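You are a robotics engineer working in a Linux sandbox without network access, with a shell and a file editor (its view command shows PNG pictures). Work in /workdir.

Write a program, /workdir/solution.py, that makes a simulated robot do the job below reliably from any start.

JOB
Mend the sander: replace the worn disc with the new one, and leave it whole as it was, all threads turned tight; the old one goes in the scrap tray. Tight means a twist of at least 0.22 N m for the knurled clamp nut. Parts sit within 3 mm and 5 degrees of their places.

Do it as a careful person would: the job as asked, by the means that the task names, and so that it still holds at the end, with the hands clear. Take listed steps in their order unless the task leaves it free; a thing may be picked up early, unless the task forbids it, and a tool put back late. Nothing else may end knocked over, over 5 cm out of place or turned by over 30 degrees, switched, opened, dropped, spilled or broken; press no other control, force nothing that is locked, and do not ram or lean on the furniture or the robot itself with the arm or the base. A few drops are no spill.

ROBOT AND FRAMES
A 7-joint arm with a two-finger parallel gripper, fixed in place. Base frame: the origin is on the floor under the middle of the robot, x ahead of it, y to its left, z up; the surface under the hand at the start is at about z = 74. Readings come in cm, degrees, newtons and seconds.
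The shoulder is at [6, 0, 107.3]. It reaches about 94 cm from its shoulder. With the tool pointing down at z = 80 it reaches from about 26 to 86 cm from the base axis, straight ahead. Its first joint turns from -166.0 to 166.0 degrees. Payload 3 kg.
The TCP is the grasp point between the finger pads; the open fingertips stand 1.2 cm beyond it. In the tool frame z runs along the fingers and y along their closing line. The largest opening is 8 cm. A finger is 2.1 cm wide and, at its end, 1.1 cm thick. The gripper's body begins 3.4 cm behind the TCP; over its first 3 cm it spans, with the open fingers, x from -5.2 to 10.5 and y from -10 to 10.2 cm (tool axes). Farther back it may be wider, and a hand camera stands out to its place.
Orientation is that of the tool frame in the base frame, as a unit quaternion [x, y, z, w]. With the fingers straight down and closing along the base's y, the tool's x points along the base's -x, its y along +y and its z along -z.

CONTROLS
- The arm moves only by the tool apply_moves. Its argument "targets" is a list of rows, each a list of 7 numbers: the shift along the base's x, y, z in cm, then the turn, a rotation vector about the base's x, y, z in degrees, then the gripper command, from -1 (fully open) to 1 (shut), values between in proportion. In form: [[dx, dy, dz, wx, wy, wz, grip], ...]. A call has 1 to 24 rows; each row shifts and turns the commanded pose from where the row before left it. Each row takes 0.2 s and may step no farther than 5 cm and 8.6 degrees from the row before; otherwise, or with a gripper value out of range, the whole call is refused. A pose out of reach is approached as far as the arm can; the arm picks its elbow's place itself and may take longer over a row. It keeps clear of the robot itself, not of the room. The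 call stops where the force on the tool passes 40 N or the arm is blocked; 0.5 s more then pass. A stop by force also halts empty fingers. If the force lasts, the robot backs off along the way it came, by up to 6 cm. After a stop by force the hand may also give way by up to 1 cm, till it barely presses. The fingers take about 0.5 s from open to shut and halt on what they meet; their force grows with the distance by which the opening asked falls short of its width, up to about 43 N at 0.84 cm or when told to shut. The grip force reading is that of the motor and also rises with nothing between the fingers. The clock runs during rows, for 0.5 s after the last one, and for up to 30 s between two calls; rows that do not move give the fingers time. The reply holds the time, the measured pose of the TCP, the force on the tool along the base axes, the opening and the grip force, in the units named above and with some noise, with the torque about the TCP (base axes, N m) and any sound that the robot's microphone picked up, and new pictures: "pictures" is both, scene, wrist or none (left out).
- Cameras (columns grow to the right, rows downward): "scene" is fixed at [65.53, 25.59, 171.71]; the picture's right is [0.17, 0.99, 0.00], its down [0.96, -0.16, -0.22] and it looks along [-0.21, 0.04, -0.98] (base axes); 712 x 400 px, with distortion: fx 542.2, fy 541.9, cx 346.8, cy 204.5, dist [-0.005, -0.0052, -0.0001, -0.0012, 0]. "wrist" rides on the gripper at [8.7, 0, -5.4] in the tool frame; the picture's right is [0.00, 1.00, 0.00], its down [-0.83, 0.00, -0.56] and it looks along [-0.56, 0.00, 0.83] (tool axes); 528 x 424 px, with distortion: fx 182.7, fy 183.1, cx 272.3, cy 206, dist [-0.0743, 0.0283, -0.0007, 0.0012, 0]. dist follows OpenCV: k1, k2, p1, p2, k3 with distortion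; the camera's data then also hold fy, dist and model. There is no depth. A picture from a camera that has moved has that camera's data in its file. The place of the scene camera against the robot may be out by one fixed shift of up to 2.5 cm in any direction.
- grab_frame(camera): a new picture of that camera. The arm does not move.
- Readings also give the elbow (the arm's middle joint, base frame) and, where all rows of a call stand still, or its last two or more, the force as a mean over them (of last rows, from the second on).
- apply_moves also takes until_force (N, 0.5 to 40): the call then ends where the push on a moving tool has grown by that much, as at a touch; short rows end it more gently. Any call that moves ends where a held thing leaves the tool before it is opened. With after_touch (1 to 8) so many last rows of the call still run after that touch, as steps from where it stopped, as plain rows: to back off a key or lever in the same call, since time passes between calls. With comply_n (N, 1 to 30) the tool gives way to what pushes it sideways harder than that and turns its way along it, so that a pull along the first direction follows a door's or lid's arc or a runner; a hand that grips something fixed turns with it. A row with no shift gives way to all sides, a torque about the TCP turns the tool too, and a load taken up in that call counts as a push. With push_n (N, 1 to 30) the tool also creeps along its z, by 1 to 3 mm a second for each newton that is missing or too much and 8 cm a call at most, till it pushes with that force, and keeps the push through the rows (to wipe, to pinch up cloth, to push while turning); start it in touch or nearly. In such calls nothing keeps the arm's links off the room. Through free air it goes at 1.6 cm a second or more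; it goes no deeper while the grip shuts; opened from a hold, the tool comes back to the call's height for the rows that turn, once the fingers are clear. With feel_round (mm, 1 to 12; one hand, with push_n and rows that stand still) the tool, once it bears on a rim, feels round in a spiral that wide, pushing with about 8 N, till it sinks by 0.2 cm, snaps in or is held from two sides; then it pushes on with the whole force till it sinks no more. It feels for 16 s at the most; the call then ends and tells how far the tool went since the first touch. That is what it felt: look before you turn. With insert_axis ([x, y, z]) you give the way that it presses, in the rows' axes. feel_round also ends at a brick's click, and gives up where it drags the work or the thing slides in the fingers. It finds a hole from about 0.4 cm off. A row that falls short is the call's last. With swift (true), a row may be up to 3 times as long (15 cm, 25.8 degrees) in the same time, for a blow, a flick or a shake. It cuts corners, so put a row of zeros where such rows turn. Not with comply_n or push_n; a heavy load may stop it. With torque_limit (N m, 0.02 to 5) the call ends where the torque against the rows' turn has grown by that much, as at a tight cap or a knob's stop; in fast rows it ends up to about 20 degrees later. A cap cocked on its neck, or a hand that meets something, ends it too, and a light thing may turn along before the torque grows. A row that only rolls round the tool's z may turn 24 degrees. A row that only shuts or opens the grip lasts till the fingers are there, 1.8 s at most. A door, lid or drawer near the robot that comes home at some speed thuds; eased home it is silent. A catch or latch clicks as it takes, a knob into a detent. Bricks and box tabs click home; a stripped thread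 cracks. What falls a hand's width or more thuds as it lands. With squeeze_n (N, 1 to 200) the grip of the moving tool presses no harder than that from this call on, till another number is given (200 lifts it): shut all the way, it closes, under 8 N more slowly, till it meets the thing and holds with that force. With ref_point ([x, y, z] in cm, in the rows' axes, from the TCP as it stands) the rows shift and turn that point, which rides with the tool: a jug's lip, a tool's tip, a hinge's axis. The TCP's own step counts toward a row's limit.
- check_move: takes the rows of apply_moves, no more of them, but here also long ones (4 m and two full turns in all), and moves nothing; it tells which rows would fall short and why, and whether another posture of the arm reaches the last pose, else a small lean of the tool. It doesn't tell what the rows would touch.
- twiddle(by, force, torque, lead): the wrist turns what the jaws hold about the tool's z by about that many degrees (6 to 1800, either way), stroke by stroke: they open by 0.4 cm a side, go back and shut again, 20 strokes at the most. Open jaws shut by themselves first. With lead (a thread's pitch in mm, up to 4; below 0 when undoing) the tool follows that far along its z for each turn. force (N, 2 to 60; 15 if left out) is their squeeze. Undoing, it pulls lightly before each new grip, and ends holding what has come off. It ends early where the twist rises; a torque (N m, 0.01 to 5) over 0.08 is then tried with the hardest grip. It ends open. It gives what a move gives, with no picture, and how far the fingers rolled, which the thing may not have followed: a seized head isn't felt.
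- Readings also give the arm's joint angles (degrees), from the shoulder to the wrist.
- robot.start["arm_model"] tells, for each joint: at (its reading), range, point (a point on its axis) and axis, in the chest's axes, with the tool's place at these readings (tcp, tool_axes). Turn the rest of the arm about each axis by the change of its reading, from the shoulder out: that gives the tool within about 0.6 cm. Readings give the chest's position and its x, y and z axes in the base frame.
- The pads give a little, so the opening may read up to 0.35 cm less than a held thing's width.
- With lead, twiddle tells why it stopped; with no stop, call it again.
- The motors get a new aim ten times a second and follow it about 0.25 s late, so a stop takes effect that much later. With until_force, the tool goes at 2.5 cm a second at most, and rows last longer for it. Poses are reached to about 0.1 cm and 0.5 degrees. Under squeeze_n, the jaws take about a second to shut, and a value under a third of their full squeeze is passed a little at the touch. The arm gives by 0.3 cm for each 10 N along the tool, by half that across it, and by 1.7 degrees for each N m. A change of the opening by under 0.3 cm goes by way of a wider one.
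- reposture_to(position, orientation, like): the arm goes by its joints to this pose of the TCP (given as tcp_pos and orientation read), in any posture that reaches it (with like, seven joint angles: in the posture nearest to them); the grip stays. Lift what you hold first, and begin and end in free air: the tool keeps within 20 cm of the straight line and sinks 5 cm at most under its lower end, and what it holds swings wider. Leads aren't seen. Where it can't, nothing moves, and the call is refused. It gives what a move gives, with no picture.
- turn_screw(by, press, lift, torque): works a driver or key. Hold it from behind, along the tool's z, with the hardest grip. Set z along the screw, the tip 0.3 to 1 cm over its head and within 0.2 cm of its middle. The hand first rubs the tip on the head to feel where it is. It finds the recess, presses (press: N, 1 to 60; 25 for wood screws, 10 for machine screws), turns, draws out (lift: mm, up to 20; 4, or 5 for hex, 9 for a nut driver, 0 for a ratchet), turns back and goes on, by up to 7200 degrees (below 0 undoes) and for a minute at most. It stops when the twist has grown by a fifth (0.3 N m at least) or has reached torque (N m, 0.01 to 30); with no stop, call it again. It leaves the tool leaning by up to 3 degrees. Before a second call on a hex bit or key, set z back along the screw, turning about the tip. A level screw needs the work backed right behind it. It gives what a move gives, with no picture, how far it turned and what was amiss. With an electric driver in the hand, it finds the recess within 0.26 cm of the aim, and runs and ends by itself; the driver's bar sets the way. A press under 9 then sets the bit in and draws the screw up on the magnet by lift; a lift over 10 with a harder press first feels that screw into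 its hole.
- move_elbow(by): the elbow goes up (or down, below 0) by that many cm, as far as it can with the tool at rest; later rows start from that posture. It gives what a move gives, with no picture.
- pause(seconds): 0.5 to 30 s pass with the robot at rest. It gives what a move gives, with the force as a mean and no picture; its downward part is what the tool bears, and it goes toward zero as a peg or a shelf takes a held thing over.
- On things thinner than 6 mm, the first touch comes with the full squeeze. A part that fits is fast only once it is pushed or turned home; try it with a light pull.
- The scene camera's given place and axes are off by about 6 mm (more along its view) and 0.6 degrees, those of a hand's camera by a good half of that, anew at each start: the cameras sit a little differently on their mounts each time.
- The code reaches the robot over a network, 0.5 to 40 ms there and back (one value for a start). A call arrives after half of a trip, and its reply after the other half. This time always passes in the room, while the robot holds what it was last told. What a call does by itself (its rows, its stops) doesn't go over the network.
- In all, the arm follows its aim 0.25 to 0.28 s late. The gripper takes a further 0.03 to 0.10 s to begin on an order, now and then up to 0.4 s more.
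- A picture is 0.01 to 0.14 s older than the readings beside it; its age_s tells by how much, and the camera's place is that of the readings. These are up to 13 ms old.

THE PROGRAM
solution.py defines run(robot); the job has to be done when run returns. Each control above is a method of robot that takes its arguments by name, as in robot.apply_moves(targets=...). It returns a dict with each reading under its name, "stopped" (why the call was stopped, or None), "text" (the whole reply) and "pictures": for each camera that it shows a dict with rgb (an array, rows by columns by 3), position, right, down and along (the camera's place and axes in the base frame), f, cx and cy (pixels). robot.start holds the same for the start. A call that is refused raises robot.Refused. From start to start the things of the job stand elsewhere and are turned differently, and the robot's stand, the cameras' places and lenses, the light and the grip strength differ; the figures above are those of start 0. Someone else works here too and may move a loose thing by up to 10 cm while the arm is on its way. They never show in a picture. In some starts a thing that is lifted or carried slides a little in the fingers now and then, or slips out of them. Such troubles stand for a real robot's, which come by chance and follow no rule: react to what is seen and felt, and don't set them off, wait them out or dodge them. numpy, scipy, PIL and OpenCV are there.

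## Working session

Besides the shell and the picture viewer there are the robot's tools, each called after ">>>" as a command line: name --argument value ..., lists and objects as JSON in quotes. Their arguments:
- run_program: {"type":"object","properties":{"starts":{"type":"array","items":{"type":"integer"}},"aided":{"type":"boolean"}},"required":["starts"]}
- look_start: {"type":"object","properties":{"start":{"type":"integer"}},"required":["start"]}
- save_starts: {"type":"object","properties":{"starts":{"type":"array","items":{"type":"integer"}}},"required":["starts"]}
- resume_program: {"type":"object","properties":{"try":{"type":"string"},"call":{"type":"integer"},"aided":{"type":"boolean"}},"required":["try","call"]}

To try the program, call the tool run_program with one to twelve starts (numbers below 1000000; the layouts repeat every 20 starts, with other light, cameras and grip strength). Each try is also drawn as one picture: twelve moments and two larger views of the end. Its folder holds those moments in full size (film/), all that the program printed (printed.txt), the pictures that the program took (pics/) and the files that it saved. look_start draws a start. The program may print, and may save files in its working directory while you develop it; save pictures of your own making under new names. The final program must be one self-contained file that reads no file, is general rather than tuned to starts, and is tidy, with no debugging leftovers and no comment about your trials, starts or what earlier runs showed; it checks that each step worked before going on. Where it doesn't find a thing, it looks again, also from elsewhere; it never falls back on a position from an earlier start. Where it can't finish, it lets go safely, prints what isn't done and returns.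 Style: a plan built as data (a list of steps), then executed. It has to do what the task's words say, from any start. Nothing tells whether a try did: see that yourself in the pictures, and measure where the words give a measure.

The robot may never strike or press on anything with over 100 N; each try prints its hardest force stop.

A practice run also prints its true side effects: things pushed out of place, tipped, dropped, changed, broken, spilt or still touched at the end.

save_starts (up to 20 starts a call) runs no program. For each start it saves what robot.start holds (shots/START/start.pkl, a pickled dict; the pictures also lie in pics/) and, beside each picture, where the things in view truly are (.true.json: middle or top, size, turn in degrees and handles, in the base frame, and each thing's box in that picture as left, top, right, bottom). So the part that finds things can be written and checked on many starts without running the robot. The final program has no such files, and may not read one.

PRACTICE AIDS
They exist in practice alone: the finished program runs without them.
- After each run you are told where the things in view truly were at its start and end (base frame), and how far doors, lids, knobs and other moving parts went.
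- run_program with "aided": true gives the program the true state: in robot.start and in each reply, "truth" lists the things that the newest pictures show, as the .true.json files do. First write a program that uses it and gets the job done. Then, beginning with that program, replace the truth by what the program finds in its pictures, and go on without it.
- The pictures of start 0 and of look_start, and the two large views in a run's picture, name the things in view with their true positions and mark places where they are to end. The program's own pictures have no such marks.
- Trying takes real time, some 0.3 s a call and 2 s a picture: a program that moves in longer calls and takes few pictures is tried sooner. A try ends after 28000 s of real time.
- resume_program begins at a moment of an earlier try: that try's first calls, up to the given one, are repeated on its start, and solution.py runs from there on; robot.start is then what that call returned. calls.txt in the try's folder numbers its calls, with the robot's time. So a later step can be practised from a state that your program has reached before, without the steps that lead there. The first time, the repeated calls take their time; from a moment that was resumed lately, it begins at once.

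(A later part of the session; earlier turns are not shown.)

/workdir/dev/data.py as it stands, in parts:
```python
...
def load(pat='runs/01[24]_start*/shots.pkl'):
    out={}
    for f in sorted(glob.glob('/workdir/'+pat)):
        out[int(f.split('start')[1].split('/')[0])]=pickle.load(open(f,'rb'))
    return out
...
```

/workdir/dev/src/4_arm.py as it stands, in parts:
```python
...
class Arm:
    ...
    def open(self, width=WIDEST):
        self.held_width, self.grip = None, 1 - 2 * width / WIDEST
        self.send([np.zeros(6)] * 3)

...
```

View /workdir/dev/v.png

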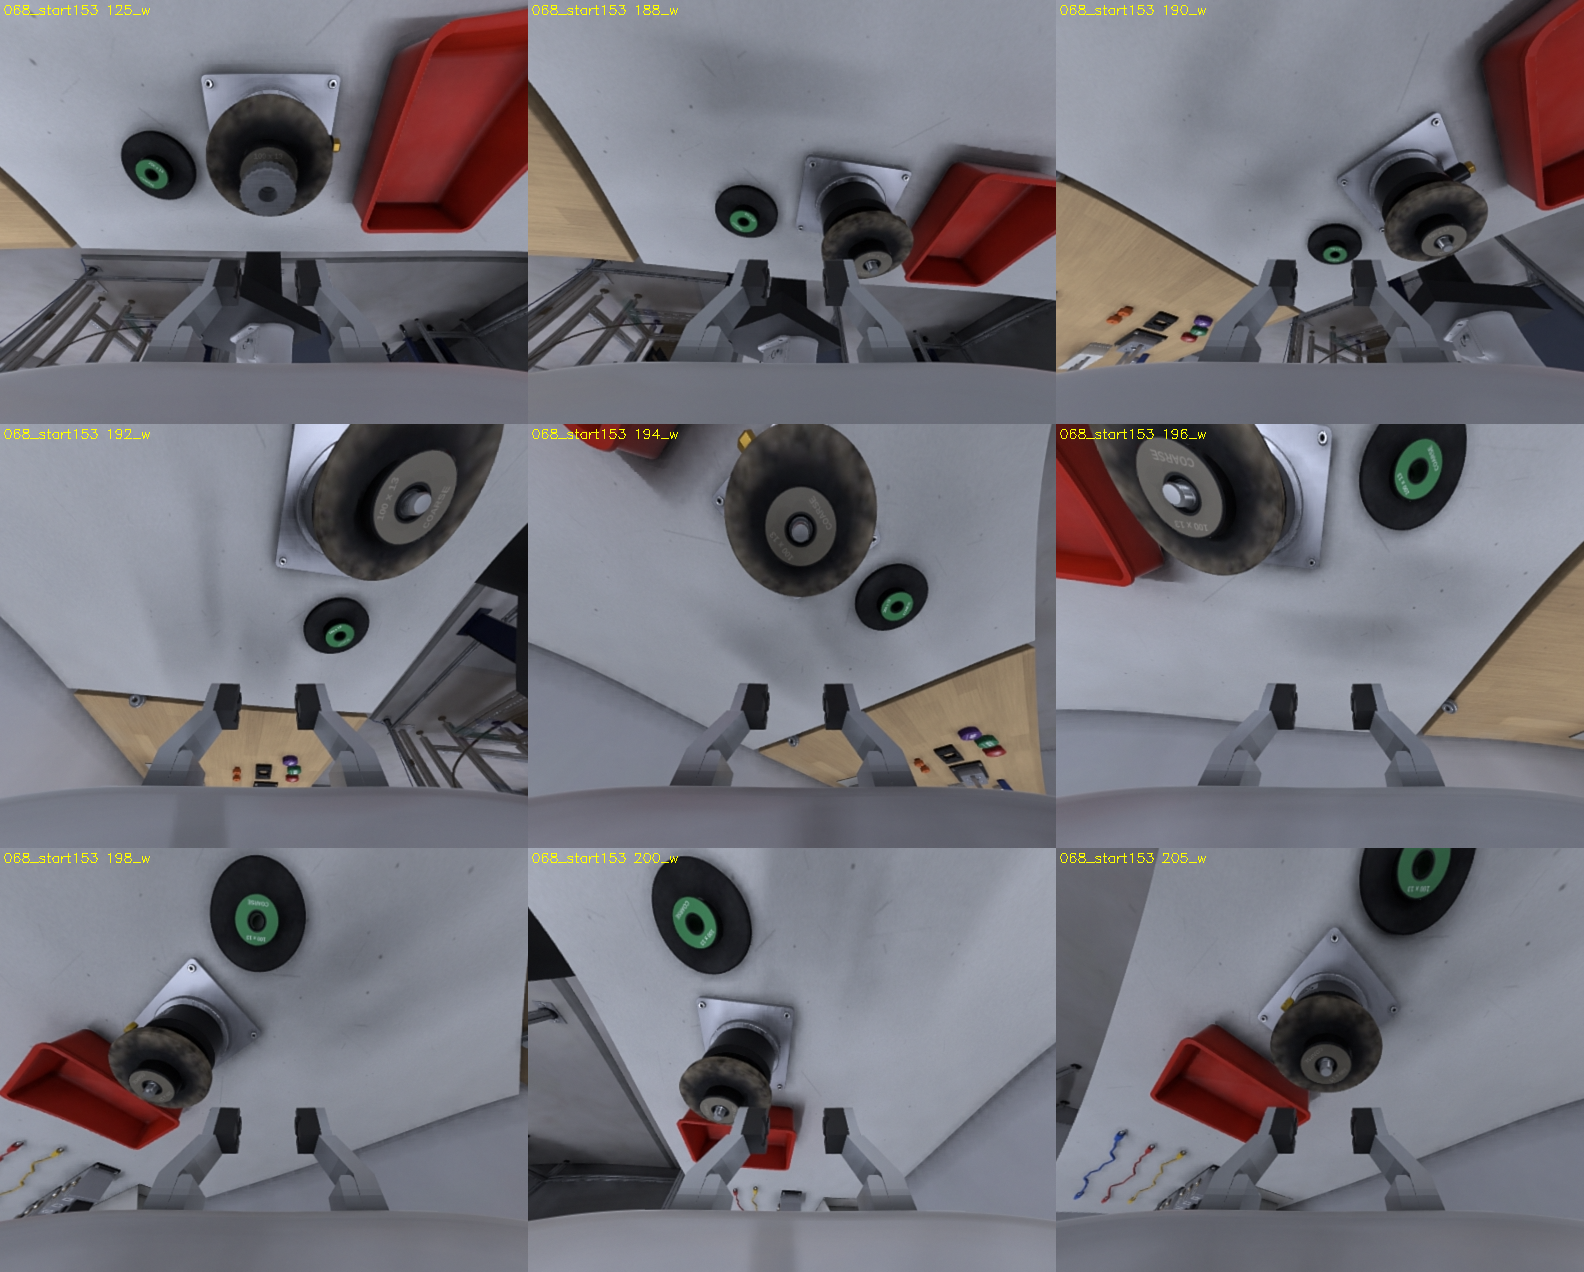

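```bash
cd /workdir; python - <<'EOF'
import json,numpy as np,cv2
P='/workdir/runs/068_start153/pics/%03d_wrist.json'
obs={192:(137,700-424),194:(794-528,741-424),196:(1451-1056,706-424)}
A=np.zeros((3,3));b=np.zeros(3)
for i,(u,v) in obs.items():
    c=json.load(open(P%i)); K=np.array([[c['f'],0,c['cx']],[0,c['fy'],c['cy']],[0,0,1]])
    x,y=cv2.undistortPoints(np.array([[[u,v]]],float),K,np.array(c['dist']))[0,0]
    d=x*np.array(c['right'])+y*np.array(c['down'])+np.array(c['along']); d/=np.linalg.norm(d); o=np.array(c['position'])
    M=np.eye(3)-np.outer(d,d); A+=M; b+=M@o; print(i,o+d*(75-o[2])/d[2])
p=np.linalg.solve(A,b); print(p,np.linalg.norm(p-[6,0,107.3]))
EOF
```

```text
192 [44.54804989 94.14089108 75.        ]
194 [43.95777846 93.84538228 75.        ]
196 [43.27693474 93.76717084 75.        ]
[43.37733571 99.55089056 72.20616011] 111.97777741226619
```

```bash
cd /workdir; md5sum solution.py runs/06[458]_start*/solution.py | awk '{print $1}' | sort | uniq -c; echo "done:"; grep -l "^Done" runs/06[458]_start*/printed.txt | wc -l; echo "slips:"; grep -c "slipped" runs/06[458]_start*/printed.txt | grep -v ":0"; echo "missed grips:"; grep -l "squarely\|met something" runs/06[458]_start*/printed.txt
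```

```text
     37 3fc43af66229d7db085eeba2f05e78b2
done:
35
slips:
runs/064_start122/printed.txt:1
runs/064_start126/printed.txt:1
runs/064_start133/printed.txt:1
runs/065_start143/printed.txt:1
runs/065_start144/printed.txt:1
runs/065_start145/printed.txt:1
runs/068_start151/printed.txt:1
runs/068_start153/printed.txt:2
runs/068_start155/printed.txt:3
missed grips:
runs/064_start130/printed.txt
runs/068_start155/printed.txt
```

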